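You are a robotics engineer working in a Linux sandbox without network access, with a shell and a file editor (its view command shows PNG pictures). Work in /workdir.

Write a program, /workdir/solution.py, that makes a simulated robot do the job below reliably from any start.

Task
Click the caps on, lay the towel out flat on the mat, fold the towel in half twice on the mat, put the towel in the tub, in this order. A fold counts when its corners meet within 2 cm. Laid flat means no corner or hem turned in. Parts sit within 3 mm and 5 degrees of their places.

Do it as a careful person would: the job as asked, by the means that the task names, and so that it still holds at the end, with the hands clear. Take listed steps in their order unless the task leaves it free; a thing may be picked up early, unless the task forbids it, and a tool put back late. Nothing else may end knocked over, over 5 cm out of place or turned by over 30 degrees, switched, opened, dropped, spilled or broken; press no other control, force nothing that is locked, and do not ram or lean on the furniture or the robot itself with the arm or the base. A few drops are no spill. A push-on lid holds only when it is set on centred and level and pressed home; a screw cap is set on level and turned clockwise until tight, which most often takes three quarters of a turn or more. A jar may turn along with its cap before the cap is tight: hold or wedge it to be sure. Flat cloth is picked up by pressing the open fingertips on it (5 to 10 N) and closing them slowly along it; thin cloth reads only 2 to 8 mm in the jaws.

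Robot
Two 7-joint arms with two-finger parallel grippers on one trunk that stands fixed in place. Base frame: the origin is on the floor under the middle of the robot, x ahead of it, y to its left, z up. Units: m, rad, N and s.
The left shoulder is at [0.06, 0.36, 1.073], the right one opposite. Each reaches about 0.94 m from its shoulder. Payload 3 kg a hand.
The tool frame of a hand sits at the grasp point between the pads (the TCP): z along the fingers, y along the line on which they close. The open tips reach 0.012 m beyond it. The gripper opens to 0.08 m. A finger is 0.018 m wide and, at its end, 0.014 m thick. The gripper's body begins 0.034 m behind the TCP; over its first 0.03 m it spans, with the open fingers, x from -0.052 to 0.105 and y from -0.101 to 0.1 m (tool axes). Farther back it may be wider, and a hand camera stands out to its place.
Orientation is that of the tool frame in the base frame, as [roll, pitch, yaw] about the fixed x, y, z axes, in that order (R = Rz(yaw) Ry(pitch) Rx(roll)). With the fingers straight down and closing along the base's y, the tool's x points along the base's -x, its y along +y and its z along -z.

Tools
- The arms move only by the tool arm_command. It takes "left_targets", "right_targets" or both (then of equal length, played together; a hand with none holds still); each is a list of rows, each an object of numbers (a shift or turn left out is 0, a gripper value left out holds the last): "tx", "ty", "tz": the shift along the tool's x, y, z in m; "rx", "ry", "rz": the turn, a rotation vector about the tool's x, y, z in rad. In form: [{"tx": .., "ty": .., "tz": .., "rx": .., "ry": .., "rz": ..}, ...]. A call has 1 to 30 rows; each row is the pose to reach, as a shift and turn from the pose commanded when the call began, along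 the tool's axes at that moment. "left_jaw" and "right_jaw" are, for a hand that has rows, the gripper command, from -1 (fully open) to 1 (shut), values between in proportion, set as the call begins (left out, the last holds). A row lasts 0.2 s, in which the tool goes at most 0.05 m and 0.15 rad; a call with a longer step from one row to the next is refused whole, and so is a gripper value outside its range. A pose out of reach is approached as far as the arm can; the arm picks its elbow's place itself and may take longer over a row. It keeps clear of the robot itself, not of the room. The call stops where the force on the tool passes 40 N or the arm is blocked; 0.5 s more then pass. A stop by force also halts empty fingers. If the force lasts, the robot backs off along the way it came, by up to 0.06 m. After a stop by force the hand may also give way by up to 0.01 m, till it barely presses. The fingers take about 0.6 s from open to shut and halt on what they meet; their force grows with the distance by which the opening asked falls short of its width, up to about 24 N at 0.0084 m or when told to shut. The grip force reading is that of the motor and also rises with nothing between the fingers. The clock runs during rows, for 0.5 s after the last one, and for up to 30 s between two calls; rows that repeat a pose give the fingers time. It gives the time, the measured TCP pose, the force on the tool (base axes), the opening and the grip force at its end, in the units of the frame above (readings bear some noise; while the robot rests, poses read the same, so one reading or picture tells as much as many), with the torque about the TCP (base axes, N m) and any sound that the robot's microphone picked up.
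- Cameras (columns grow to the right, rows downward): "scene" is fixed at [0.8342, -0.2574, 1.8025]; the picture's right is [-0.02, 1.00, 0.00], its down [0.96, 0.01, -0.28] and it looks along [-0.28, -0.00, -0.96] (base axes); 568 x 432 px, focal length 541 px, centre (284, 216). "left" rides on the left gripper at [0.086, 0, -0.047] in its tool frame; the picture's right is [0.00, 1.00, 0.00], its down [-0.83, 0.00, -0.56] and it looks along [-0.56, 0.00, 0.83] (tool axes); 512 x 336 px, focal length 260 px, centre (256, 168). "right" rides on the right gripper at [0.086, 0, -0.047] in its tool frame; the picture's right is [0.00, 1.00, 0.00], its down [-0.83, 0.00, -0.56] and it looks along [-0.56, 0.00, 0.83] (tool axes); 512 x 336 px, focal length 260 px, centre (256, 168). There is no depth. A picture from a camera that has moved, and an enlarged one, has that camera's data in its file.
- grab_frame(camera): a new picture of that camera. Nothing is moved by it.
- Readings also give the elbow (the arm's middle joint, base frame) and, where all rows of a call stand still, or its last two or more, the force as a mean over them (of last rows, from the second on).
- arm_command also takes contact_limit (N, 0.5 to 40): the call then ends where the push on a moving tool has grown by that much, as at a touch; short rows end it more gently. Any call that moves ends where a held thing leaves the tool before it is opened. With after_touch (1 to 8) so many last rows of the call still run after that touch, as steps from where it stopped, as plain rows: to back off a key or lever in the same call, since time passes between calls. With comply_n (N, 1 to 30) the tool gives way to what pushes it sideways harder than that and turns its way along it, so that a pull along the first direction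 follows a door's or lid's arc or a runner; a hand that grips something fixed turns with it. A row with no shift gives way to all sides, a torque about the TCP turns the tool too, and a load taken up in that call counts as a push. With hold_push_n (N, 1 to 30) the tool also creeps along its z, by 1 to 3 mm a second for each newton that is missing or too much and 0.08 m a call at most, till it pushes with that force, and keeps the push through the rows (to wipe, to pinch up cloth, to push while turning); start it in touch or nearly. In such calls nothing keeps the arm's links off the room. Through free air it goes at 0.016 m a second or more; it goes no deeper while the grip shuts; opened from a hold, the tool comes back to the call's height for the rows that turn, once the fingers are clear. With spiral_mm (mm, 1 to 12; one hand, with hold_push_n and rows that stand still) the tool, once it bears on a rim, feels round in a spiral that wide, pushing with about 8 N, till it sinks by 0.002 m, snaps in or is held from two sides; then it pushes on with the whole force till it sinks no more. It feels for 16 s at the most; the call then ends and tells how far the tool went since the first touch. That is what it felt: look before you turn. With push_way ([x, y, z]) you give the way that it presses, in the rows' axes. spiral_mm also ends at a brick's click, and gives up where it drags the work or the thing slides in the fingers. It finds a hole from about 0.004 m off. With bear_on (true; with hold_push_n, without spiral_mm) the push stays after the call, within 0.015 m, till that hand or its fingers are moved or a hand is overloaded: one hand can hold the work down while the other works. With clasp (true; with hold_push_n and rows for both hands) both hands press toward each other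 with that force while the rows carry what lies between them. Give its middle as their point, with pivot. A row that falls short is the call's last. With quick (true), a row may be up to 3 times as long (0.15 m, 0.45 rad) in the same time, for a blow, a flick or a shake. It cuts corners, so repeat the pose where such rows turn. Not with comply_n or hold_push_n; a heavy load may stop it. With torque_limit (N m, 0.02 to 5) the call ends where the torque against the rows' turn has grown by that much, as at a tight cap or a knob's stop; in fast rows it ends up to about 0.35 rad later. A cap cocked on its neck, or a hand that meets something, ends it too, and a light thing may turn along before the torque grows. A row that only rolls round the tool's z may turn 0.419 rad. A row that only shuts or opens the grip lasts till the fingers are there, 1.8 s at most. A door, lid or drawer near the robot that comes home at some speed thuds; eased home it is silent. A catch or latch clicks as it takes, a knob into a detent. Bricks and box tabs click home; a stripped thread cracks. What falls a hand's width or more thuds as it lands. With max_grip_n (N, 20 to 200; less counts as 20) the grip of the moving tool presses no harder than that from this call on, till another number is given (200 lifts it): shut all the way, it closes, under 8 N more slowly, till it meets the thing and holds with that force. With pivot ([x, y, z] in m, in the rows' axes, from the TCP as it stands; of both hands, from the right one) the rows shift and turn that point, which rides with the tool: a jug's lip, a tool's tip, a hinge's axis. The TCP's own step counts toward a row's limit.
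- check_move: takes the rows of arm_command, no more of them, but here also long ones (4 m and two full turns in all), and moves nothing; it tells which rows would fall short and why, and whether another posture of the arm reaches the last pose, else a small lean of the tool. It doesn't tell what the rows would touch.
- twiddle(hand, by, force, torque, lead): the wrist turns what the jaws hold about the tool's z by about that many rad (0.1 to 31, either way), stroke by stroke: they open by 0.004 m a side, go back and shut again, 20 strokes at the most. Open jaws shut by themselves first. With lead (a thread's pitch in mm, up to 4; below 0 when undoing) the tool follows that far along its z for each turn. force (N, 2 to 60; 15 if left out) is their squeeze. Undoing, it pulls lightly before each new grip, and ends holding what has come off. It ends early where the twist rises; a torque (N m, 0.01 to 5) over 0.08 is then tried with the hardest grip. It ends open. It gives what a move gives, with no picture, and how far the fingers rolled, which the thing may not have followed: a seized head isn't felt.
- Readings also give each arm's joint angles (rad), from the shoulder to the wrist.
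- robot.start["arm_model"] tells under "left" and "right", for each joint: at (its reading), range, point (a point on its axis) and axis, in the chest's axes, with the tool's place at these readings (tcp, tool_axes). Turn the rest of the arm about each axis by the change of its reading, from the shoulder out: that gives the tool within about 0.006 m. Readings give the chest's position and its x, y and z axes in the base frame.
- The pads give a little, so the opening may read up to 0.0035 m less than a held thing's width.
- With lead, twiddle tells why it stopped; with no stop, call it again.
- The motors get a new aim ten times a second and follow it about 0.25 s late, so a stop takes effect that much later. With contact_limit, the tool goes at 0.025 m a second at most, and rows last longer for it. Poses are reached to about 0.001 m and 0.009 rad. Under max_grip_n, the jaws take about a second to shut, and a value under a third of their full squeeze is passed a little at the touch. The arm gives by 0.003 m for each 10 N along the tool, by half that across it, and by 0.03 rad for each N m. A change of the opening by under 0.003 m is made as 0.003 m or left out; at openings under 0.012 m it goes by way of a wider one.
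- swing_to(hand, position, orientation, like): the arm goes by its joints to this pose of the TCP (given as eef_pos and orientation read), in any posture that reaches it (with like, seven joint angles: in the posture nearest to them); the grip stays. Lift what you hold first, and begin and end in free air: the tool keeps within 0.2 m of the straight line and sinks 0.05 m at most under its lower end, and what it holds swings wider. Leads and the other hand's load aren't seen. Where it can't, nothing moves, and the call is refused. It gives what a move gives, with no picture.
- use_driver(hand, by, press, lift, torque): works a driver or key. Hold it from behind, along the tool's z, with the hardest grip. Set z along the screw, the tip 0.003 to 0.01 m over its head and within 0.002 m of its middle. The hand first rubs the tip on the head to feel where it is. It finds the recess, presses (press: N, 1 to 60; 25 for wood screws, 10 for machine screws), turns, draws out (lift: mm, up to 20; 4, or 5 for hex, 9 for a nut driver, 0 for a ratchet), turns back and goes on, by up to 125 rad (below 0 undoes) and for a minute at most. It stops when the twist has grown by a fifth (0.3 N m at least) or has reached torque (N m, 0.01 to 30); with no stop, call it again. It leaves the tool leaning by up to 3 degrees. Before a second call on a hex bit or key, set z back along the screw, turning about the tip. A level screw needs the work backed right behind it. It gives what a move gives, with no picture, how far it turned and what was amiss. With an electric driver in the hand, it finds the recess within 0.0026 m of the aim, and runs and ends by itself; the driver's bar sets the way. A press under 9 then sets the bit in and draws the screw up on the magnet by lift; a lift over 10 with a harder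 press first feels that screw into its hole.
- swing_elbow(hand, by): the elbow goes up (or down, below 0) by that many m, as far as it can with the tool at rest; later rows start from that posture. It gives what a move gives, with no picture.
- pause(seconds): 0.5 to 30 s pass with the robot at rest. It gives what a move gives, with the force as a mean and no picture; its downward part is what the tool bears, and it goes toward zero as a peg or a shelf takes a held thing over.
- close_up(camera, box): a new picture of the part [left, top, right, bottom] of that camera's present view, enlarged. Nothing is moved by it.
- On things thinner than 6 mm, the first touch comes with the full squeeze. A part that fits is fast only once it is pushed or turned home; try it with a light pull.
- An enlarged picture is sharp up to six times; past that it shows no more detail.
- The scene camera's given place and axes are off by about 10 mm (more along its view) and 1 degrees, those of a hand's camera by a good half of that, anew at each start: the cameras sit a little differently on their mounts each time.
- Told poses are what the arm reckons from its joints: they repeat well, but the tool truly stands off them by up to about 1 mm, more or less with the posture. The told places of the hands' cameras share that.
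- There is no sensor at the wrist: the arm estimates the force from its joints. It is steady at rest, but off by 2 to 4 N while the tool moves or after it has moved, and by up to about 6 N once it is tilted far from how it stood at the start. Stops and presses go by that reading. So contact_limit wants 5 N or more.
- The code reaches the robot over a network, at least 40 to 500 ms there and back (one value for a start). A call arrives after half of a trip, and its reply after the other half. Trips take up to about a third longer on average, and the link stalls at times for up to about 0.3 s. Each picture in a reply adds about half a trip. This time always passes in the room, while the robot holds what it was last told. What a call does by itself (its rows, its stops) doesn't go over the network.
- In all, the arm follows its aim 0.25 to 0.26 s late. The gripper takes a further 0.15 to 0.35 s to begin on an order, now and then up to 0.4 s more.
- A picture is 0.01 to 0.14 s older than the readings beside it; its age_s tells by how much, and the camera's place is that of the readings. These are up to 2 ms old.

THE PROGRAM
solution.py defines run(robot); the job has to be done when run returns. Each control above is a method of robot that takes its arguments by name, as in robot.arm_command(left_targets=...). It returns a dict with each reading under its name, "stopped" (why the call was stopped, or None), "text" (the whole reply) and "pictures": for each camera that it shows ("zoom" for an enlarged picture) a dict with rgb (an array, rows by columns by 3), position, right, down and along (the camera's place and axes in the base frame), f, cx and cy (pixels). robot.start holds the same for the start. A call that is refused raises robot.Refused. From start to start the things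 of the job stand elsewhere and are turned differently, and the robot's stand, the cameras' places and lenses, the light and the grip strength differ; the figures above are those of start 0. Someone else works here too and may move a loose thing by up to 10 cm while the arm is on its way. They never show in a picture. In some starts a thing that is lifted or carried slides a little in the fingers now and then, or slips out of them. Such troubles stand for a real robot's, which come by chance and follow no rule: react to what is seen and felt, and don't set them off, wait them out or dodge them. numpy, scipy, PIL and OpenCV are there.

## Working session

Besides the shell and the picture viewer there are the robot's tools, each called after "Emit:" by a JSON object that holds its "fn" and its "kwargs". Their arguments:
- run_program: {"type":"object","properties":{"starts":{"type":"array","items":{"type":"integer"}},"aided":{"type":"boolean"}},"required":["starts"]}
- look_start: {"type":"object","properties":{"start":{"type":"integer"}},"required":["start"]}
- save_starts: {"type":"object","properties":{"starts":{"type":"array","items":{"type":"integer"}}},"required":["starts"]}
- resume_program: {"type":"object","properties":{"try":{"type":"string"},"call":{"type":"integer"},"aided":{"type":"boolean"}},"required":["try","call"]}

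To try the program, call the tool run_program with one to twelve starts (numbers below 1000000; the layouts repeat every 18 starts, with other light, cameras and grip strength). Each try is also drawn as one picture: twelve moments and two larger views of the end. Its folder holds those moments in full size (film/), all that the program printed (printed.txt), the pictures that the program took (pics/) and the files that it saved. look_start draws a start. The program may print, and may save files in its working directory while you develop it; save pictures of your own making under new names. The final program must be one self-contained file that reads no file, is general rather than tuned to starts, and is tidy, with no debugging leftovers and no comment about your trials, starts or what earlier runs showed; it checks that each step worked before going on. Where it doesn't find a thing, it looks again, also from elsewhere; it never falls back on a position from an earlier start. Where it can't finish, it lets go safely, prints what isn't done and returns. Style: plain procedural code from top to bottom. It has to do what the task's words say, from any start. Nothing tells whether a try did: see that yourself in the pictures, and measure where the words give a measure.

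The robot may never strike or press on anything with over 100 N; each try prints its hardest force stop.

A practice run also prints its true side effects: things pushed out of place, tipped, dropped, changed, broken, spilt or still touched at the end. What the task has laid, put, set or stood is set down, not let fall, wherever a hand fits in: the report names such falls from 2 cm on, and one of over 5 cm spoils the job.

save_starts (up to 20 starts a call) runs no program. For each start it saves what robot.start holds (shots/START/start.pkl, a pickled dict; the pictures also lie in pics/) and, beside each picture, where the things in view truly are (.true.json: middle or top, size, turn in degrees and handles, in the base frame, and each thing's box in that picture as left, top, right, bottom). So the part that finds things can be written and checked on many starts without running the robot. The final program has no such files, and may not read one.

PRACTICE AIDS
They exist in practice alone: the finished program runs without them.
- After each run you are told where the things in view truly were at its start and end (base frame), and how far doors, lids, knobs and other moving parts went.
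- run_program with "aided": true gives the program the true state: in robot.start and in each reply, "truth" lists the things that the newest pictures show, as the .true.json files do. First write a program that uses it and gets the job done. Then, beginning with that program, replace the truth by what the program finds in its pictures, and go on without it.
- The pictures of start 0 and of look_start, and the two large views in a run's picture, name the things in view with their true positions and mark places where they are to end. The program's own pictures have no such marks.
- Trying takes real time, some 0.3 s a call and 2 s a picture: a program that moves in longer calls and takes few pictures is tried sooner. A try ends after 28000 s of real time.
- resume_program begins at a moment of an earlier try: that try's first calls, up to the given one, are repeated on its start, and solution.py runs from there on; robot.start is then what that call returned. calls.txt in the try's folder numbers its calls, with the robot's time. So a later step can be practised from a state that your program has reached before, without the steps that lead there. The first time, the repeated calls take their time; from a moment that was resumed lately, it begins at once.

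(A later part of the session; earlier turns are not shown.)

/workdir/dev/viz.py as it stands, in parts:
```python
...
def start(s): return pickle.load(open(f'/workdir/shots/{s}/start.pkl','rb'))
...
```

View /workdir/pics/m0.png

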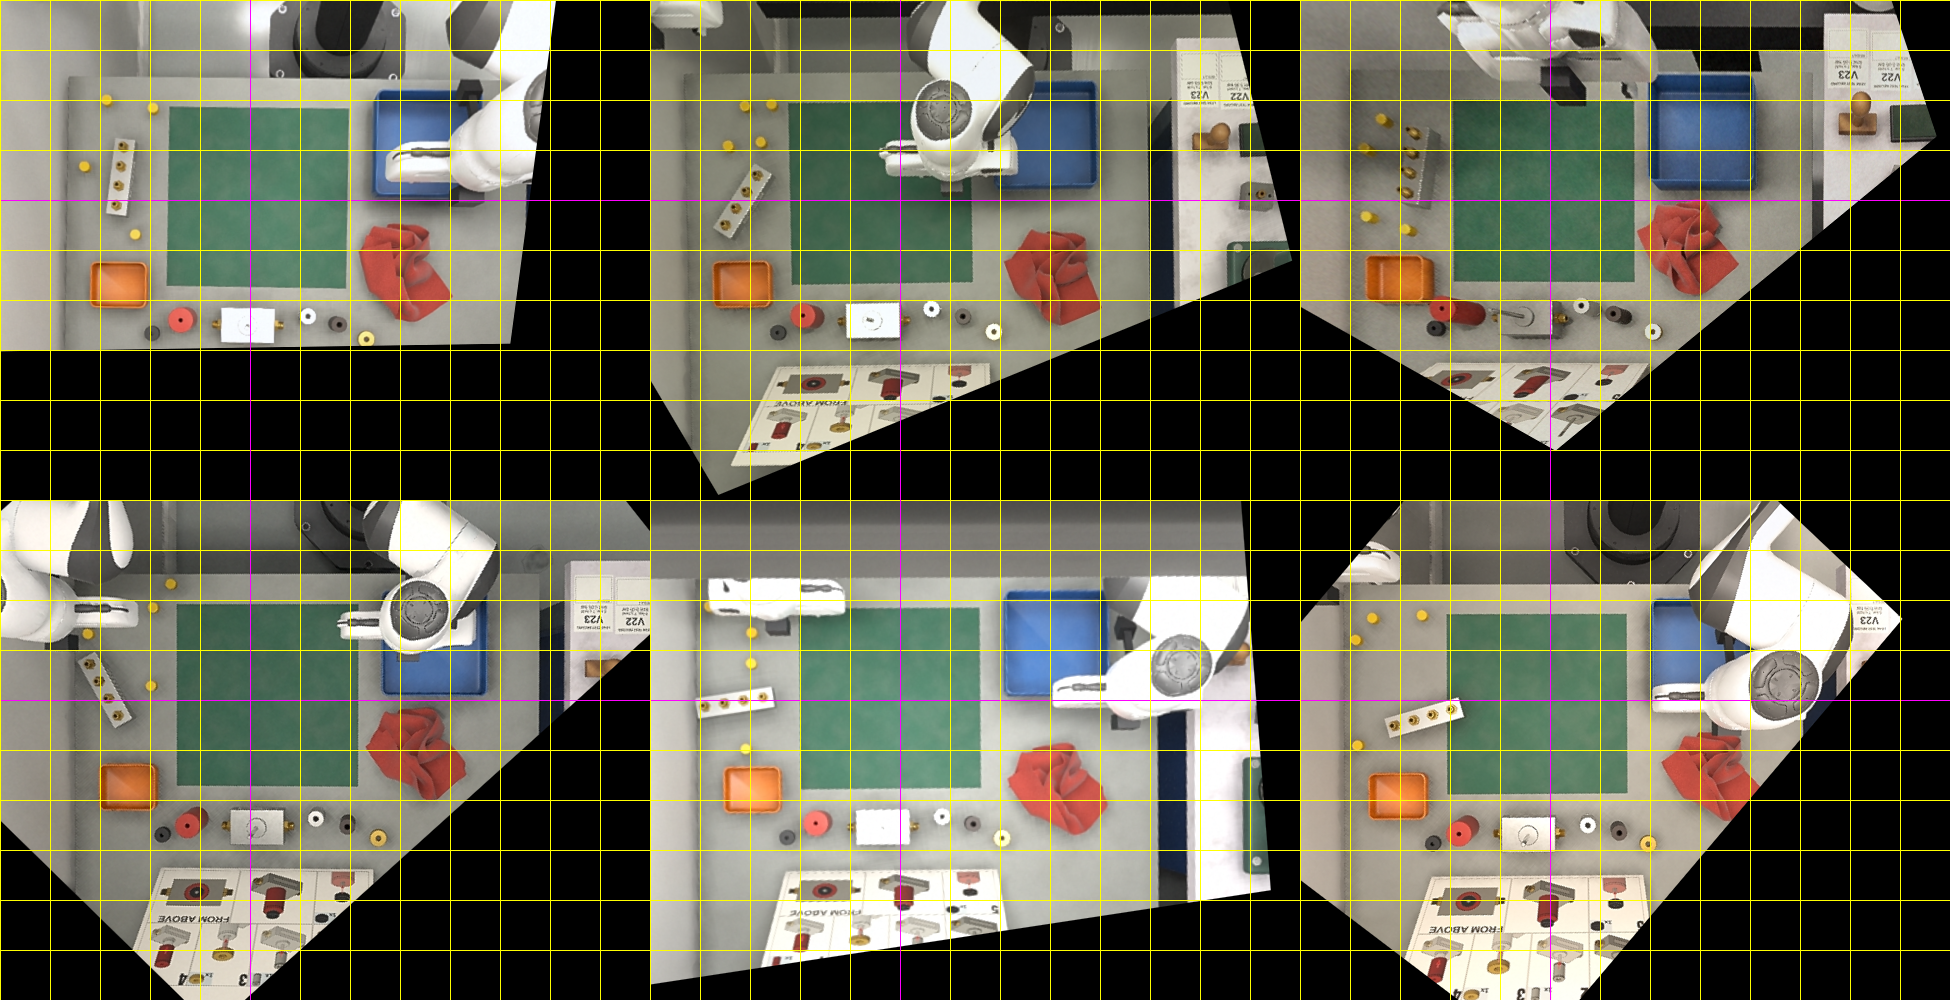

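```bash
cd /workdir; cat > dev/lib0.py <<'E'
import time
import numpy as np
import cv2
from scipy.spatial.transform import Rotation as Rot, Slerp

NOW = {}
def note(r):
    NOW.update({k: v for k, v in r.items() if k != 'pictures'})
    return r
def pose(side):
    return np.array(NOW[side + '_eef_pos']), Rot.from_euler('xyz', NOW[side + '_orientation']).as_matrix()
def rz(a): return Rot.from_rotvec([0, 0, a]).as_matrix()
def ry(a): return Rot.from_rotvec([0, a, 0]).as_matrix()
def rx(a): return Rot.from_rotvec([a, 0, 0]).as_matrix()
DOWN = np.diag([-1., 1., -1.])
def down(yaw=0., pitch=0., roll=0.):
    return rz(yaw) @ DOWN @ ry(pitch) @ rx(roll)
def row(p0, R0, p, R):
    t = R0.T @ (p - p0); r = Rot.from_matrix(R0.T @ R).as_rotvec()
    return dict(zip(('tx', 'ty', 'tz', 'rx', 'ry', 'rz'), map(float, (*t, *r))))
def move(robot, step=0.04, turn=0.12, hold=0, **kw):
    ways = {s: kw.pop(s) for s in ('left', 'right') if s in kw}
    ways = {s: ([w] if isinstance(w, tuple) else w) for s, w in ways.items()}
    path = {s: [] for s in ways}
    cur = {s: pose(s) for s in ways}
    for i in range(len(next(iter(ways.values())))):
        n = 1
        nxt = {}
        for s in ways:
            p, R = ways[s][i]
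            nxt[s] = (np.array(p, float), cur[s][1] if R is None else R)
            n = max(n, np.linalg.norm(nxt[s][0] - cur[s][0]) / step, Rot.from_matrix(cur[s][1].T @ nxt[s][1]).magnitude() / turn)
        n = int(np.ceil(n))
        for s in ways:
            rv = Rot.from_matrix(cur[s][1].T @ nxt[s][1]).as_rotvec()
            for k in range(1, n + 1):
                path[s].append((cur[s][0] + (nxt[s][0] - cur[s][0]) * k / n, cur[s][1] @ Rot.from_rotvec(rv * k / n).as_matrix()))
        cur = nxt
    for s in ways: path[s] += [path[s][-1]] * hold
    total = len(next(iter(path.values())))
    base = {s: pose(s) for s in ways}
    for a in range(0, total, 30):
        args = {s + '_targets': [row(*base[s], *q) for q in path[s][a:a + 30]] for s in ways}
        r = note(robot.arm_command(**args, **kw))
        if r['stopped']: break
        base = {s: path[s][min(a + 30, total) - 1] for s in ways}
    return r
def jaw(gap): return float(np.clip(1 - gap / 0.04, -1, 1))
def show(tag, side=None):
    print(tag, 't', NOW['t'], 'stopped', NOW.get('stopped'))
    for s in ([side] if side else ['left', 'right']):
        print('   ', s, NOW[s + '_eef_pos'], NOW[s + '_orientation'], 'F', NOW[s + '_contact_force'], 'gap', NOW[s + '_finger_gap'], NOW[s + '_finger_force'])
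def thing(name):
    return [t for t in NOW['truth'] if t['name'] == name]
def cam_pose(eye, at, yaw):
    "tool pose whose camera at eye looks straight at"
    pass
E
cat > dev/x1.py <<'E'
def run(robot):
    note(robot.start)
    print(robot.start.keys())
    man = thing('glue manifold')[0]; tw = thing('towel')[0]; M = np.array(thing('mat')[0]['top'])
    c = np.array(man['centre']); k = np.array(tw['own_corners'][3])
    t0 = time.time()
    R = down(0, 0.594)
    print(R @ np.array([-0.56, 0, 0.83]))
    R = R if (R @ np.array([-0.56, 0, 0.83]))[2] < -0.99 else down(0, -0.594)
    off = R @ np.array([0.086, 0, -0.047])
    r = move(robot, right=(np.array([c[0], c[1] + 0.02, 0.98]) - off, R), left=(np.array([0.75, 0.05, 1.05]) - off, R))
    print(r['text']); print(r.keys(), r['pictures'].keys(), time.time() - t0)
    r = note(robot.grab_frame(camera='right')); print(r['text'], r.keys(), time.time() - t0)
    r = note(robot.close_up(camera='right', box=[176, 110, 336, 226])); print(r['text'], {k: (v.shape if k == 'rgb' else v) for k, v in r['pictures']['zoom'].items()}, time.time() - t0)
    r = note(robot.close_up(camera='left', box=[128, 84, 384, 252]))
    r = note(robot.grab_frame(camera='left'))
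    r = move(robot, right=(np.array([c[0] - 0.05, c[1] + 0.02, 0.85]), down(0)), left=(np.array([k[0] - 0.012, k[1] - 0.022, 0.80]), down(-0.4)))
    r = note(robot.close_up(camera='right', box=[176, 110, 336, 226]))
    r = note(robot.grab_frame(camera='right'))
    r = note(robot.grab_frame(camera='left'))
    show('above')
    r = robot.check_move(left_targets=[{'tx': -0.3}, {'tx': -0.1, 'ty': -0.6}]); print(r['text'], r.keys())
    print(time.time() - t0)
    p, R = pose('left')
    r = move(robot, left=([p[0], p[1], 0.762], None), left_jaw=jaw(0.04)); show('near', 'left')
    r = move(robot, left=([p[0], p[1], 0.74], None), step=0.004, contact_limit=5); show('touch', 'left'); print(r['text'])
    r = note(robot.arm_command(left_targets=[{}] * 5, hold_push_n=7)); show('push', 'left'); print(r['text'])
    r = note(robot.arm_command(left_targets=[{}] * 10, hold_push_n=7, left_jaw=1, max_grip_n=20)); show('shut', 'left'); print(r['text'])
    r = note(robot.grab_frame(camera='left'))
    r = move(robot, left=([p[0], p[1], 0.85], None)); show('up', 'left')
    r = note(robot.grab_frame(camera='left'))
    r = move(robot, left=[([p[0] - 0.05, p[1] - 0.1, 1.0], None), ([p[0] - 0.1, p[1] - 0.15, 1.2], None)], right=[([0.5, -0.45, 1.0], None), ([0.5, -0.45, 1.0], None)]); show('up', 'left')
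    r = note(robot.grab_frame(camera='scene')); print(thing('towel'))
    R = rz(np.pi / 2) @ down(0, -0.6)
    r = move(robot, right=([0.72, -0.3, 1.0], rz(np.pi / 2) @ down(0, 0.9 * (1 if (down(0, 0.9) @ [0, 0, 1])[0] > 0 else -1))))
    r = note(robot.grab_frame(camera='right')); print(thing('towel')); show('side')
    print(time.time() - t0)
E
cat dev/lib0.py dev/x1.py > solution.py
```

```text
(no output)
```

Emit:
{"fn": "run_program", "kwargs": {"starts": [0], "aided": true}}

```text
start 0: the program ran to its end; ended at 24 s after 21 calls; force stops 0; side effects: shop towel is still touched; picture: runs/003_start0/film.png
truly, at the start (base frame, m): glue manifold middle [0.608, -0.524, 0.763], turned 174.0 degrees; yellow port cap middle [0.719, -0.497, 0.749], turned -79.0 degrees; yellow port cap middle [0.585, -0.6, 0.749], turned -129.0 degrees; yellow port cap middle [0.468, -0.465, 0.749], turned 120.0 degrees; yellow port cap middle [0.453, -0.558, 0.749], turned -37.0 degrees; towel middle [0.77, 0.027, 0.756], its own corners [[0.745, 0.028, 0.741], [0.714, -0.04, 0.756], [0.729, 0.003, 0.777], [0.832, 0.138, 0.741]], 28% lying open; mat top [0.64, -0.255, 0.741], turned -90.0 degrees; tub middle [0.54, 0.07, 0.765], turned -90.0 degrees; burnt screen middle [0.89, -0.095, 0.765], turned -90.0 degrees; new screen middle [0.875, -0.155, 0.765], turned -90.0 degrees; screen retainer middle [0.92, -0.035, 0.745], turned -90.0 degrees
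truly, at the end (base frame, m): glue manifold middle [0.608, -0.524, 0.763], turned 174.0 degrees; towel middle [0.756, -0.005, 0.874], its own corners [[0.686, -0.005, 0.813], [0.766, -0.041, 0.741], [0.73, -0.01, 0.808], [0.761, 0.003, 1.047]], 15% lying open; mat top [0.64, -0.255, 0.741], turned -90.0 degrees; tub top [0.54, 0.07, 0.744], turned -90.0 degrees; filter bell middle [0.885, -0.395, 0.777], turned -90.0 degrees; glue filter base middle [0.895, -0.27, 0.803], turned -90.0 degrees; new screen middle [0.875, -0.155, 0.765], turned -90.0 degrees; burnt screen middle [0.89, -0.095, 0.765], turned -90.0 degrees; scrap tray middle [0.82, -0.525, 0.755], turned -90.0 degrees; black thumb nut middle [0.915, -0.46, 0.749], turned -90.0 degrees; screen retainer middle [0.92, -0.035, 0.745], turned -90.0 degrees; tub middle [0.54, 0.07, 0.765], turned -90.0 degrees; leaflet middle [1.079, -0.255, 0.873], turned -90.0 degrees; rubber stamp middle [0.59, 0.355, 0.918], turned -90.0 degrees; press lever middle [0.888, 0.39, 1.164], turned to -0.0 degrees (shut 0.0, open 105.0)
truly, parts that move: press lever turns from 0 (shut) to 105 (open) degrees: -0 at the start, -0 to -0 on the way, -0 at the end
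rce: [0.2, -0.5, 1.3]
right_mean force: [0.21, -0.54, 1.29]
right_torque: [-0.17, -0.1, 0.01]
right_finger_gap: 0.0799
right_finger_force: 0.2
right_joint angles: [-0.372, 0.295, 0.086, 2.332, -0.049, 0.522, -0.25]
right_elbow: [0.2209, -0.4151, 1.351]
left joints allow a turn about the tool's z of: [3.491, -2.094]
chest position: [-0.0002, -0.0001, 1.0729]
chest axes: [[1.0, 0.0, 0.0002], [0.0, 1.0, 0.0], [-0.0002, 0.0, 1.0]]
shut t 15.3 stopped None
    left [0.8209, 0.1158, 0.7539] [3.141, 0.005, 2.744] F [1.8, -1.9, 7.8] gap 0.0027 19.2
t: 15.3
left_eef_pos: [0.8209, 0.1158, 0.7539]
left_orientation: [3.141, 0.005, 2.744]
left_contact_force: [1.8, -1.9, 7.8]
left_mean force: [1.71, -1.81, 7.13]
left_torque: [0.03, 0.3, 0.02]
left_finger_gap: 0.0027
left_finger_force: 19.2
left_joint angles: [0.288, 1.475, 0.079, 0.466, -0.082, 1.199, -0.072]
left_elbow: [0.367, 0.2619, 1.0221]
right_eef_pos: [0.5579, -0.5046, 0.8508]
right_orientation: [3.14, -0.005, -3.14]
right_contact_force: [0.1, -0.5, 1.2]
right_mean force: [0.16, -0.54, 1.28]
right_torque: [-0.17, -0.11, 0.01]
right_finger_gap: 0.0799
right_finger_force: 0.0
right_joint angles: [-0.372, 0.295, 0.086, 2.332, -0.049, 0.522, -0.25]
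right_elbow: [0.2209, -0.4151, 1.351]
left joints allow a turn about the tool's z of: [3.665, -2.094]
chest position: [-0.0003, -0.0002, 1.0729]
chest axes: [[1.0, 0.0, 0.0003], [0.0, 1.0, 0.0001], [-0.0003, -0.0001, 1.0]]
up t 17.1 stopped None
    left [0.8188, 0.1169, 0.8439] [3.14, -0.002, 2.744] F [0.1, -0.1, -1.2] gap 0.0027 18.4
up t 19.9 stopped None
    left [0.7506, 0.0003, 1.0658] [3.14, -0.002, 2.742] F [1.0, -0.9, -0.6] gap 0.0027 18.9
[{'name': 'towel', 'centre': [0.757, -0.001, 0.874], 'corners': [[0.842, 0.011, 0.752], [0.696, 0.04, 0.759], [0.686, -0.047, 0.809], [0.834, -0.036, 0.779]], 'top_z': 1.065, 'own_corners': [[0.682, 0.008, 0.814], [0.763, -0.043, 0.741], [0.734, -0.001, 0.808], [0.761, 0.003, 1.047]], 'lies_open': 0.15}]
[{'name': 'towel', 'centre': [0.757, -0.005, 0.874], 'corners': [[0.815, -0.043, 0.782], [0.831, 0.023, 0.762], [0.701, 0.035, 0.75], [0.703, -0.062, 0.809]], 'top_z': 1.065, 'own_corners': [[0.69, -0.007, 0.812], [0.766, -0.041, 0.741], [0.732, -0.009, 0.807], [0.761, 0.003, 1.047]], 'lies_open': 0.15}]
side t 23.9 stopped None
    left [0.7507, 0.0004, 1.0659] [3.14, 0.0, 2.742] F [-0.2, -1.0, -1.1] gap 0.0027 19.1
    right [0.7203, -0.2998, 1.0003] [-3.136, 0.899, -1.562] F [-0.4, -2.2, 4.4] gap 0.0799 0.0
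60.2448091506958
```

```bash
cd /workdir; ls runs/003_start0 runs/003_start0/*/; cat runs/003_start0/calls.txt | cut -c1-200; head -c 7000 runs/003_start0/printed.txt
```

```text
runs/003_start0:
calls.txt
film
film.png
pics
printed.txt
solution.py

runs/003_start0/film/:
00_0s.png
01_0s.png
02_6s.png
03_6s.png
04_11s.png
05_11s.png
06_17s.png
07_17s.png
08_20s.png
09_20s.png
10_24s.png
11_24s.png

runs/003_start0/pics/:
000_left.json
000_left.png
000_right.json
000_right.png
000_scene.json
000_scene.png
002_right.json
002_right.png
003_zoom.json
003_zoom.png
004_zoom.json
004_zoom.png
005_left.json
005_left.png
008_zoom.json
008_zoom.png
009_right.json
009_right.png
010_left.json
010_left.png
017_left.json
017_left.png
020_left.json
020_left.png
022_scene.json
022_scene.png
024_right.json
024_right.png
1 2.0 s arm_command
2 2.2 s grab_frame
3 2.5 s close_up
4 2.8 s close_up
5 3.0 s grab_frame
6 5.5 s arm_command
7 5.7 s close_up
8 6.0 s grab_frame
9 6.2 s grab_frame
10 6.5 s check_move
11 8.0 s arm_command
12 9.5 s arm_command
13 11.2 s arm_command
14 15.3 s arm_command
15 15.5 s grab_frame
16 17.1 s arm_command
17 17.3 s grab_frame
18 19.9 s arm_command
19 20.1 s grab_frame
20 23.9 s arm_command
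21 24.1 s grab_frame
dict_keys(['stopped', 'text', 't', 'left_eef_pos', 'left_orientation', 'left_contact_force', 'left_torque', 'left_finger_gap', 'left_finger_force', 'left_joint angles', 'left_elbow', 'right_eef_pos', 'right_orientation', 'right_contact_force', 'right_torque', 'right_finger_gap', 'right_finger_force', 'right_joint angles', 'right_elbow', 'chest position', 'chest axes', 'truth', 'pictures', 'arm_model'])
[-4.57858165e-04  0.00000000e+00 -1.00124912e+00]
t: 2.0
left_eef_pos: [0.7215, 0.0328, 1.0094]
left_orientation: [-3.138, -0.267, 3.138]
left_contact_force: [-0.8, -0.8, 0.3]
left_torque: [0.02, 0.05, -0.2]
left_finger_gap: 0.0799
left_finger_force: 0.0
left_joint angles: [0.4, 1.117, 0.096, 0.429, 0.033, 1.836, 0.454]
left_elbow: [0.352, 0.228, 1.1379]
left hand out of reach, approached as far as the arm can: row 5 (row 5: the arm is stretched; short by 0.017 m and 0.07 rad)
right_eef_pos: [0.539, -0.5116, 0.9808]
right_orientation: [-3.138, -0.328, 3.142]
right_contact_force: [1.0, -2.3, 1.1]
right_torque: [0.2, 0.12, -0.1]
right_finger_gap: 0.0799
right_finger_force: 0.1
right_joint angles: [-0.356, 0.148, 0.084, 2.08, -0.108, 1.232, -0.218]
right_elbow: [0.1828, -0.3979, 1.3732]
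left joints allow a turn about the tool's z of: [4.189, -1.571]
right joints allow a turn about the tool's z of: [2.269, -3.491]
chest position: [0.0, -0.0001, 1.0729]
chest axes: [[1.0, 0.0002, 0.0001], [-0.0002, 1.0, 0.0], [-0.0001, 0.0, 1.0]]
dict_keys(['stopped', 'text', 't', 'left_eef_pos', 'left_orientation', 'left_contact_force', 'left_torque', 'left_finger_gap', 'left_finger_force', 'left_joint angles', 'left_elbow', 'left hand out of reach, approached as far as the arm can', 'right_eef_pos', 'right_orientation', 'right_contact_force', 'right_torque', 'right_finger_gap', 'right_finger_force', 'right_joint angles', 'right_elbow', "left joints allow a turn about the tool's z of", "right joints allow a turn about the tool's z of", 'chest position', 'chest axes', 'truth', 'pictures']) dict_keys([]) 1.8395910263061523
taken dict_keys(['stopped', 'text', 'taken', 'truth', 'pictures']) 2.6673152446746826
2.90 times; it has an f, cx and cy of its own {'position': array([ 0.473 , -0.5118,  1.0544]), 'right': array([ 0.0011,  1.    , -0.0035]), 'down': array([ 9.634e-01, -1.000e-04,  2.678e-01]), 'along': array([ 0.2678, -0.0038, -0.9634]), 'f': 752.6, 'cx': 256.0, 'cy': 168.0, 'age_s': 0.095, 'rgb': (336, 512, 3)} 3.3648769855499268
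above t 5.5 stopped None
    left [0.8197, 0.1163, 0.7992] [3.14, -0.001, 2.745] F [0.9, -0.4, -2.0] gap 0.0799 0.1
    right [0.5583, -0.5044, 0.8507] [3.14, -0.005, -3.14] F [1.1, 0.3, 0.4] gap 0.0799 0.0
left hand would fall short: row 1, 2 (row 1: the arm is stretched; short by 0.294 m and 0.0 rad; no clear posture reaches the last pose from here) dict_keys(['stopped', 'text', 'left hand would fall short', 'truth', 'pictures'])
10.160735130310059
near t 8.0 stopped None
    left [0.8196, 0.1166, 0.7627] [3.139, -0.001, 2.745] F [0.7, 0.1, -0.6] gap 0.0401 0.0
touch t 9.5 stopped stopped in row 4 (left hand): the force on the tool changed by as much as was asked; the commanded pose now lies on the row's line, as far along as the tool got
    left [0.8196, 0.1165, 0.7541] [3.14, -0.001, 2.745] F [0.4, -0.2, -0.2] gap 0.0401 0.2
t: 9.5
left_eef_pos: [0.8196, 0.1165, 0.7541]
left_orientation: [3.14, -0.001, 2.745]
left_contact_force: [0.4, -0.2, -0.2]
left_torque: [0.07, 0.13, 0.01]
left_finger_gap: 0.0401
left_finger_force: 0.2
left_joint angles: [0.284, 1.435, 0.084, 0.536, -0.093, 1.173, -0.065]
left_elbow: [0.3691, 0.2631, 1.034]
right_eef_pos: [0.558, -0.5046, 0.8507]
right_orientation: [3.14, -0.005, -3.14]
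right_contact_force: [0.2, -0.6, 1.3]
right_torque: [-0.17, -0.12, 0.01]
right_finger_gap: 0.0799
right_finger_force: 0.0
right_joint angles: [-0.372, 0.295, 0.086, 2.332, -0.049, 0.522, -0.25]
right_elbow: [0.2209, -0.4151, 1.351]
left joints allow a turn about the tool's z of: [3.665, -2.094]
chest position: [-0.0001, -0.0001, 1.0729]
chest axes: [[1.0, 0.0, 0.0001], [0.0, 1.0, 0.0], [-0.0001, 0.0, 1.0]]
stopped in row 4 (left hand): the force on the tool changed by as much as was asked; the commanded pose now lies on the row's line, as far along as the tool got
push t 11.2 stopped None
    left [0.8208, 0.1161, 0.7538] [-3.141, 0.003, 2.745] F [-0.7, 1.4, 6.2] gap 0.0398 0.1
t: 11.2
left_eef_pos: [0.8208, 0.1161, 0.7538]
left_orientation: [-3.141, 0.003, 2.745]
left_contact_force: [-0.7, 1.4, 6.2]
left_mean force: [-0.78, 0.91, 5.99]
left_torque: [-0.09, 0.25, 0.05]
left_finger_gap: 0.0398
left_finger_force: 0.1
left_joint angles: [0.286, 1.463, 0.084, 0.487, -0.089, 1.19, -0.068]
left_elbow: [0.368, 0.262, 1.025]
right_eef_pos: [0.5579, -0.5046, 0.8509]
right_orientation: [3.14, -0.005, -3.14]
right_contact_force: [0.2, -0.5, 1.3]
right_mean force: [0.21, -0.54, 1.29]
right_torque: [-0.17, -0.1, 0.01]
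right_finger_gap: 0.0799
right_finger_force: 0.2
right_joint angles: [-0.372, 0.295, 0.086, 2.332, -0.049, 0.522, -0.25]
right_elbow: [0.2209, -0.4151, 1.351]
left joints allow a turn about the tool's z of: [3.491, -2.094]
chest position: [-0.0002, -0.0001, 1.0729]
chest axes: [[1.0, 0.0, 0.0002], [0.0, 1.0, 0.0], [-0.0002, 0.0, 1.0]]
shut t 15.3 stopped None
    left [0.8209, 0.1158, 0.7539] [3.141, 0.005, 2.744] F [1.8, -1.9, 7.8] gap 0.0027 19.2
t: 15.3
left_eef_pos: [0.8209, 0.1158, 0.7539]
left_orientation: [3.141, 0.005, 2.744]
left_contact_force: [1.8, -1.9, 7.8]
left_mean force: [1.71, -1.81, 7.13]
left_torque: [0.03, 0.3, 0.02]
left_finger_gap: 0.0027
left_finger_force: 19.2
left_joint angles: [0.288, 1.475, 0.079, 0.466, -0.082, 1.199, -0.072]
left_elbow: [0.367, 0.2619, 1.0221]
right_eef_pos: [0.5579, -0.5046, 0.8508]
right_orientation: [3.14, -0.005, -3.14]
right_contact_force: [0.1, -0.5, 1.2]
right_mean force: [0.16, -0.54, 1.28]
right_torque: [-0.17, -0.11, 0.01]
right_finger_gap: 0.0799
right_finger_force: 0.0
right_joint angles: [-0.372, 0.295, 0.086, 2.332, -0.049, 0.522, -0.25]
right_elbow: [0.2209, -0.4151, 1.351]
left joints allow a turn about the tool's z of: [3.665, -2.094]
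chest position: [-0.0003, -0.0002, 1.0729]
chest axes: [[1.0, 0.0, 0.0003], [0.0, 1.0, 0.0001], [-0.0003, -0.0001, 1.0]]
up t 17.1 stopped None
    left [0.8188, 0.1169, 0.8439] [3.14, -0.002, 2.744] F [0.1, -0.1, -1.2] gap 0.0027 18.4
up t 19.9 stopped None
    left [0.7506, 0.0003, 1.0658] [3.14, -0.002, 2.742] F [1.0, -0.9, -0.6] gap 0.0027 18.9
[{'name': 'towel', 'centre': [0.757, -0.001, 0.874], 'corners': [[0.842, 0.011, 0.752], [0.696, 0.04, 0.759], [0.686, -0.047, 0.809], [0.834, -0.036, 0.779]], 'top_z': 1.065, 'own_corners': [[0.682, 0.008, 0.814], [0.763, -0.043, 0.741], [0.734, -0.001, 0.808], [0.761, 0.003, 1.047]], 'lies_open': 0.15}]
[{'name': 'towel', 'centre': [0.757, -0.005, 0.874], 'corners': [[0.815, -0.043, 0.782], [0.831, 0.023, 0.762], [0.701, 0.035, 0.75], [0.703, -0.062, 0.809]], 'top_z': 1.065, 'own_corners': [[0.69, -0.007, 0.812], [0
```

View /workdir/runs/003_start0/film.png

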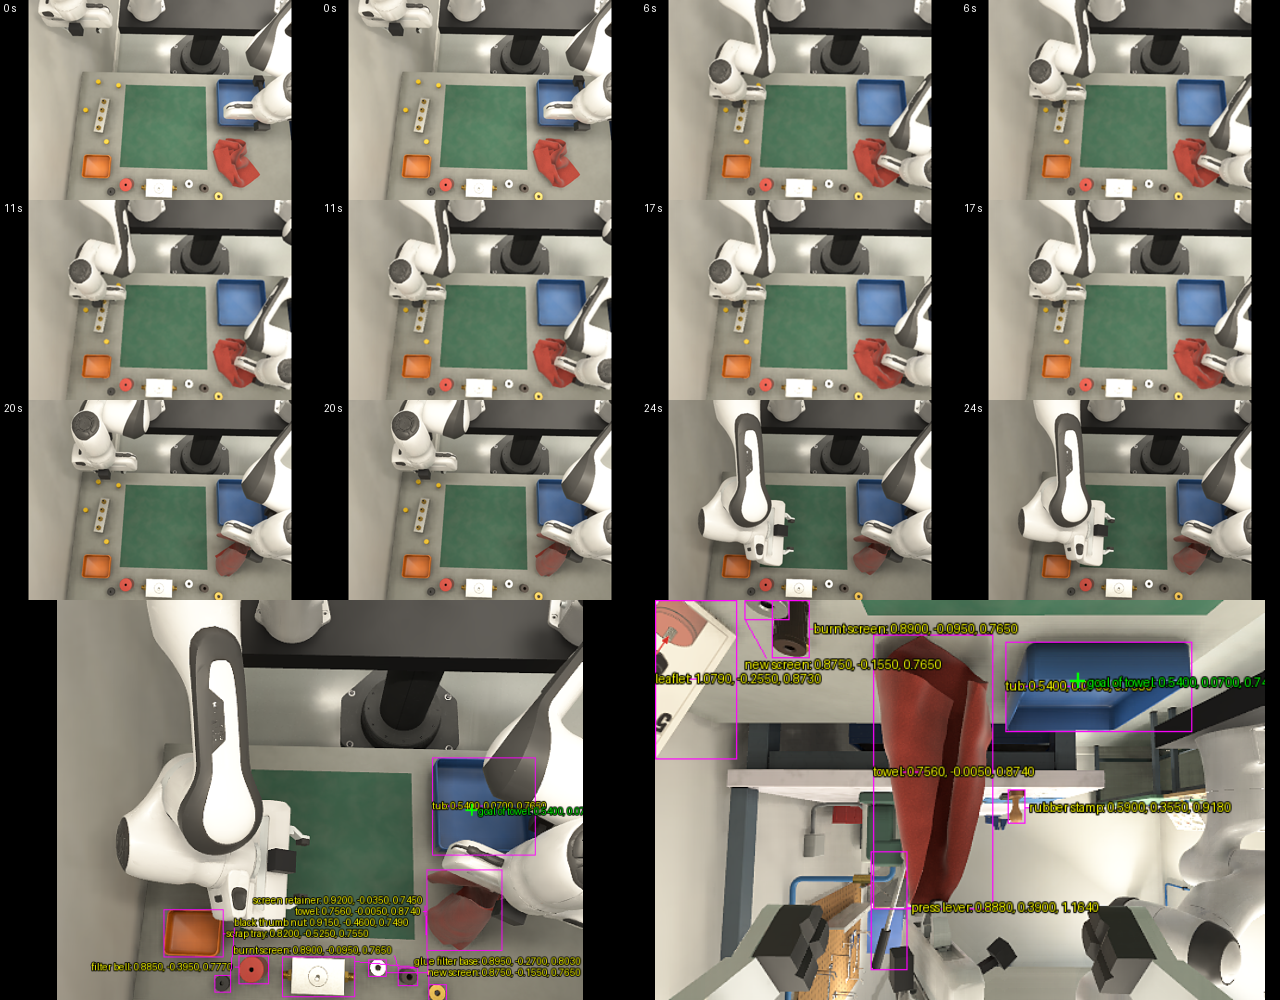

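```bash
cd /workdir; cat > dev/mont.py <<'E'
import sys, glob
from PIL import Image, ImageDraw
def mont(files,out,cols=3,scale=1.0):
    ims=[Image.open(f).convert('RGB') for f in files]
    w=max(i.width for i in ims); h=max(i.height for i in ims)
    w=int(w*scale); h=int(h*scale)
    rows=(len(ims)+cols-1)//cols
    M=Image.new('RGB',(w*cols,h*rows))
    for k,(i,f) in enumerate(zip(ims,files)):
        i=i.resize((int(i.width*scale),int(i.height*scale)),Image.LANCZOS)
        d=ImageDraw.Draw(i); t='/'.join(f.split('/')[-3:]).replace('pics/','').replace('runs/','')
        d.rectangle([0,0,6*len(t)+4,12],fill=(0,0,0)); d.text((2,0),t,fill=(255,255,0))
        M.paste(i,(w*(k%cols),h*(k//cols)))
    M.save(out)
if __name__=='__main__':
    cols=int(sys.argv[1]); scale=float(sys.argv[2])
    mont(sys.argv[3:],'/workdir/pics/m.png',cols,scale)
E
python3 dev/mont.py 3 1 runs/003_start0/pics/0{02,03,04,08,09,10,17,20,24}*.png
```

```text
(no output)
```

View /workdir/pics/m.png

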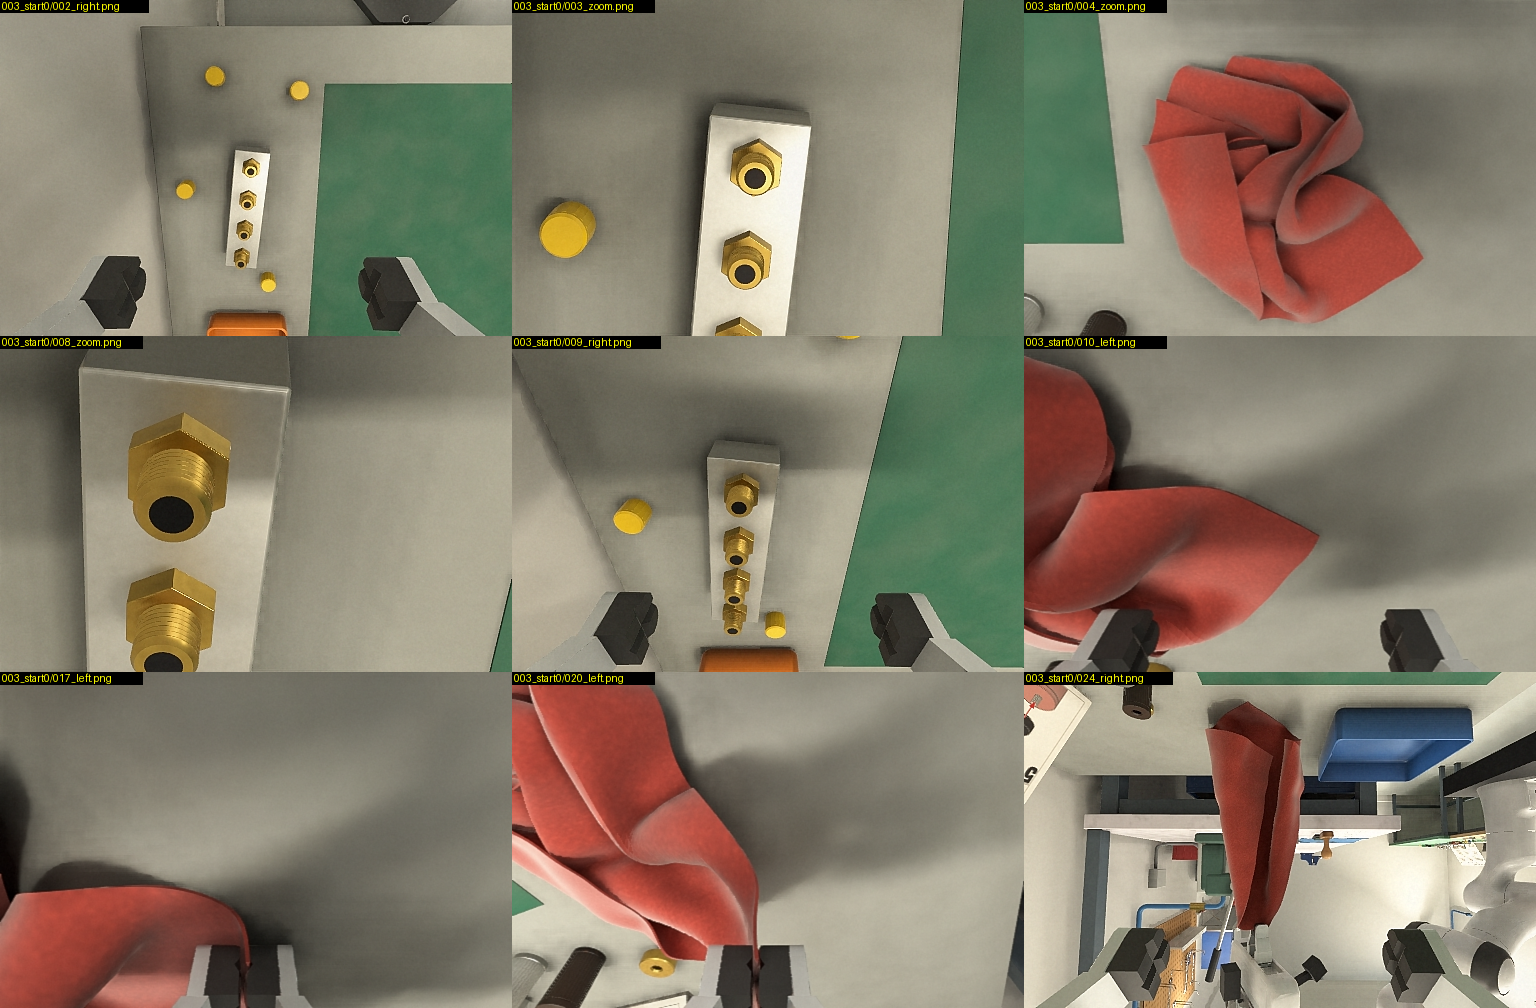

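```bash
cd /workdir; which gcc cc g++ clang tcc rustc go; python3 -c "import numba" ; cat >> dev/lib0.py <<'E'
SHOULDER = {'left': np.array([0.06, 0.36, 1.073]), 'right': np.array([0.06, -0.36, 1.073])}
TABLE = 0.74
def unit(v):
    v = np.asarray(v, float); return v / np.linalg.norm(v)
def stretch(side, p, R):
    q = np.asarray(p) - 0.207 * R[:, 2] - SHOULDER[side]
    a = q @ R[:, 2]
    return np.hypot(a, np.linalg.norm(q - a * R[:, 2]) - 0.088)
def lean(R, direction, angle):
    "tilt the fingers toward a horizontal direction"
    d = unit([direction[0], direction[1], 0])
    return Rot.from_rotvec(np.cross([0, 0, -1], d) * angle).as_matrix() @ R
def reachable(side, p, R, lim=0.70):
    d = np.asarray(p) - SHOULDER[side]
    for a in np.arange(0, 1.3, 0.05):
        if stretch(side, p, lean(R, d, a)) < lim: break
    return (np.array(p, float), lean(R, d, a))
def proj(p, P):
    d = np.asarray(P, float) - p['position']
    z = d @ p['along']
    return np.stack([p['cx'] + p['f'] * (d @ p['right']) / z, p['cy'] + p['f'] * (d @ p['down']) / z], -1)
def ortho(p, x0, x1, y0, y1, z, res=0.001):
    X, Y = np.meshgrid(np.arange(x0, x1, res), np.arange(y0, y1, res), indexing='ij')
    uv = proj(p, np.stack([X, Y, np.full_like(X, z)], -1)).astype(np.float32) - 0.5
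    return cv2.remap(p['rgb'], uv[..., 0], uv[..., 1], cv2.INTER_LINEAR)
def redmask(rgb):
    f = cv2.GaussianBlur(rgb.astype(np.float32), (0, 0), 0.8)
    r, g, b = f[..., 0], f[..., 1], f[..., 2]
    return ((r - g > 0.28 * r + 4) & (g - b < 0.3 * (r - b) + 4)).astype(np.uint8)
def look(robot, cam):
    return note(robot.grab_frame(camera=cam))['pictures'][cam]
def outline(pic, c, half=0.3):
    im = ortho(pic, c[0] - half, c[0] + half, c[1] - half, c[1] + half, TABLE + 0.003)
    cs, _ = cv2.findContours(redmask(im), cv2.RETR_EXTERNAL, cv2.CHAIN_APPROX_NONE)
    k = max(cs, key=cv2.contourArea)[:, 0, ::-1] * 0.001 + [c[0] - half, c[1] - half]
    return k
def corner_near(k, p, n=35):
    i0 = np.argmin(np.linalg.norm(k - p[:2], axis=1)); N = len(k)
    best = None
    for i in range(i0 - 20, i0 + 21):
        a = unit(k[(i - n) % N] - k[i % N]); b = unit(k[(i + n) % N] - k[i % N])
        if best is None or a @ b > best[0]: best = (a @ b, k[i % N], a, b)
    _, c, a, b = best
    if a[0] * b[1] - a[1] * b[0] < 0: a, b = b, a
    return c, a, b
def pinch(robot, side, xy, R, gap, z=0.754):
    p = np.array([xy[0], xy[1], z])
    move(robot, **{side: [(p + [0, 0, 0.07], R), (p + [0, 0, 0.006], R)], side + '_jaw': jaw(gap)})
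    move(robot, **{side: (p - [0, 0, 0.012], R)}, step=0.004, contact_limit=5)
    note(robot.arm_command(**{side + '_targets': [{}] * 3}, hold_push_n=7))
    note(robot.arm_command(**{side + '_targets': [{}] * 3, side + '_jaw': 1}, hold_push_n=7, max_grip_n=20))
    show('pinch', side)
def own(tag=''):
    t = thing('towel')
    print(tag, NOW['t'], (t[0]['own_corners'], t[0]['lies_open']) if t else None)
def which():
    import json
    L = {0: 0.663, 1: 0.4811, 2: 0.4093, 3: 0.4069, 4: 0.5888, 5: 0.5664, 6: 0.5196, 7: 0.4851, 8: 0.4822, 9: 0.4817, 10: 0.5131, 11: 0.4842, 12: 0.6504, 13: 0.6041, 14: 0.4091, 15: 0.5896, 16: 0.6065, 17: 0.6792}
    return min(L, key=lambda s: abs(L[s] - NOW['left_eef_pos'][0]))
def yaw_for(closing, want=0.):
    "yaw that closes along the direction, nearest to want"
    y = np.arctan2(closing[1], closing[0]) - np.pi / 2
    return want + (y - want + np.pi / 2) % np.pi - np.pi / 2
E
cat > dev/x2.py <<'E'
def run(robot):
    note(robot.start); t0 = time.time()
    s = which(); V = {3: 0, 16: 1, 1: 2, 9: 3}[s]
    tw = thing('towel')[0]; M = np.array(thing('mat')[0]['top']); c = np.array(tw['centre']); k = np.array(tw['own_corners'][3])
    move(robot, left=([c[0] - 0.13, c[1], 1.0], down(0)), right=([M[0] - 0.1, M[1] - 0.2, 1.05], down(0)))
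    A, a, b = corner_near(outline(look(robot, 'left'), c), k)
    print('corner', A, a, b, k)
    bis = unit(a + b)
    if V == 0: xy, cl, gap = A + 0.018 * bis, bis, 0.05
    if V == 1: xy, cl, gap = A + 0.03 * bis, [-bis[1], bis[0]], 0.04
    if V == 2: xy, cl, gap = A + 0.015 * a + 0.008 * b, b, 0.04
    if V == 3: xy, cl, gap = A + 0.015 * b + 0.008 * a, a, 0.04
    yaw = yaw_for(cl, 0.3); print('yaw', yaw)
    pinch(robot, 'left', xy, down(yaw), gap)
    robot.close_up(camera='left', box=[150, 196, 362, 336])
    H = M + [0.0, 0.08, 0.43]
    move(robot, left=[([xy[0], xy[1], 0.80], None), reachable('left', [c[0], c[1], 1.05], down(yaw)), reachable('left', H, down(yaw))],
         right=[([M[0] - 0.1, M[1] - 0.15, 1.0], rz(0.6) @ down(0, 0.0))] * 2 + [([M[0] - 0.17, M[1] - 0.13, 0.97], rz(0.9) @ down(0, 0.9))])
    robot.pause(seconds=1)
    look(robot, 'right'); own('hang'); show('hang')
    look(robot, 'left')
    move(robot, left=reachable('left', H, down(yaw - np.pi / 2)), hold=3)
    look(robot, 'right'); own('hang2')
    move(robot, left=[reachable('left', H, down(yaw)), reachable('left', H + [0, 0, -0.04], down(yaw)), reachable('left', M + [0.12, 0.36, 0.08], down(yaw)), reachable('left', M + [0.14, 0.41, 0.03], down(yaw))],
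         right=[pose('right')] * 3 + [([M[0] - 0.1, M[1] + 0.05, 1.05], down(0.5))])
    look(robot, 'right'); own('laid'); show('laid')
    look(robot, 'scene')
    print('real', time.time() - t0)
E
cat dev/lib0.py dev/x2.py > solution.py
```

```text
which: no gcc in (/usr/local/sbin:/usr/local/bin:/usr/sbin:/usr/bin:/sbin:/bin)
which: no cc in (/usr/local/sbin:/usr/local/bin:/usr/sbin:/usr/bin:/sbin:/bin)
which: no g++ in (/usr/local/sbin:/usr/local/bin:/usr/sbin:/usr/bin:/sbin:/bin)
which: no clang in (/usr/local/sbin:/usr/local/bin:/usr/sbin:/usr/bin:/sbin:/bin)
which: no tcc in (/usr/local/sbin:/usr/local/bin:/usr/sbin:/usr/bin:/sbin:/bin)
which: no rustc in (/usr/local/sbin:/usr/local/bin:/usr/sbin:/usr/bin:/sbin:/bin)
which: no go in (/usr/local/sbin:/usr/local/bin:/usr/sbin:/usr/bin:/sbin:/bin)
Traceback (most recent call last):
  File "<string>", line 1, in <module>
    import numba
ModuleNotFoundError: No module named 'numba'
```

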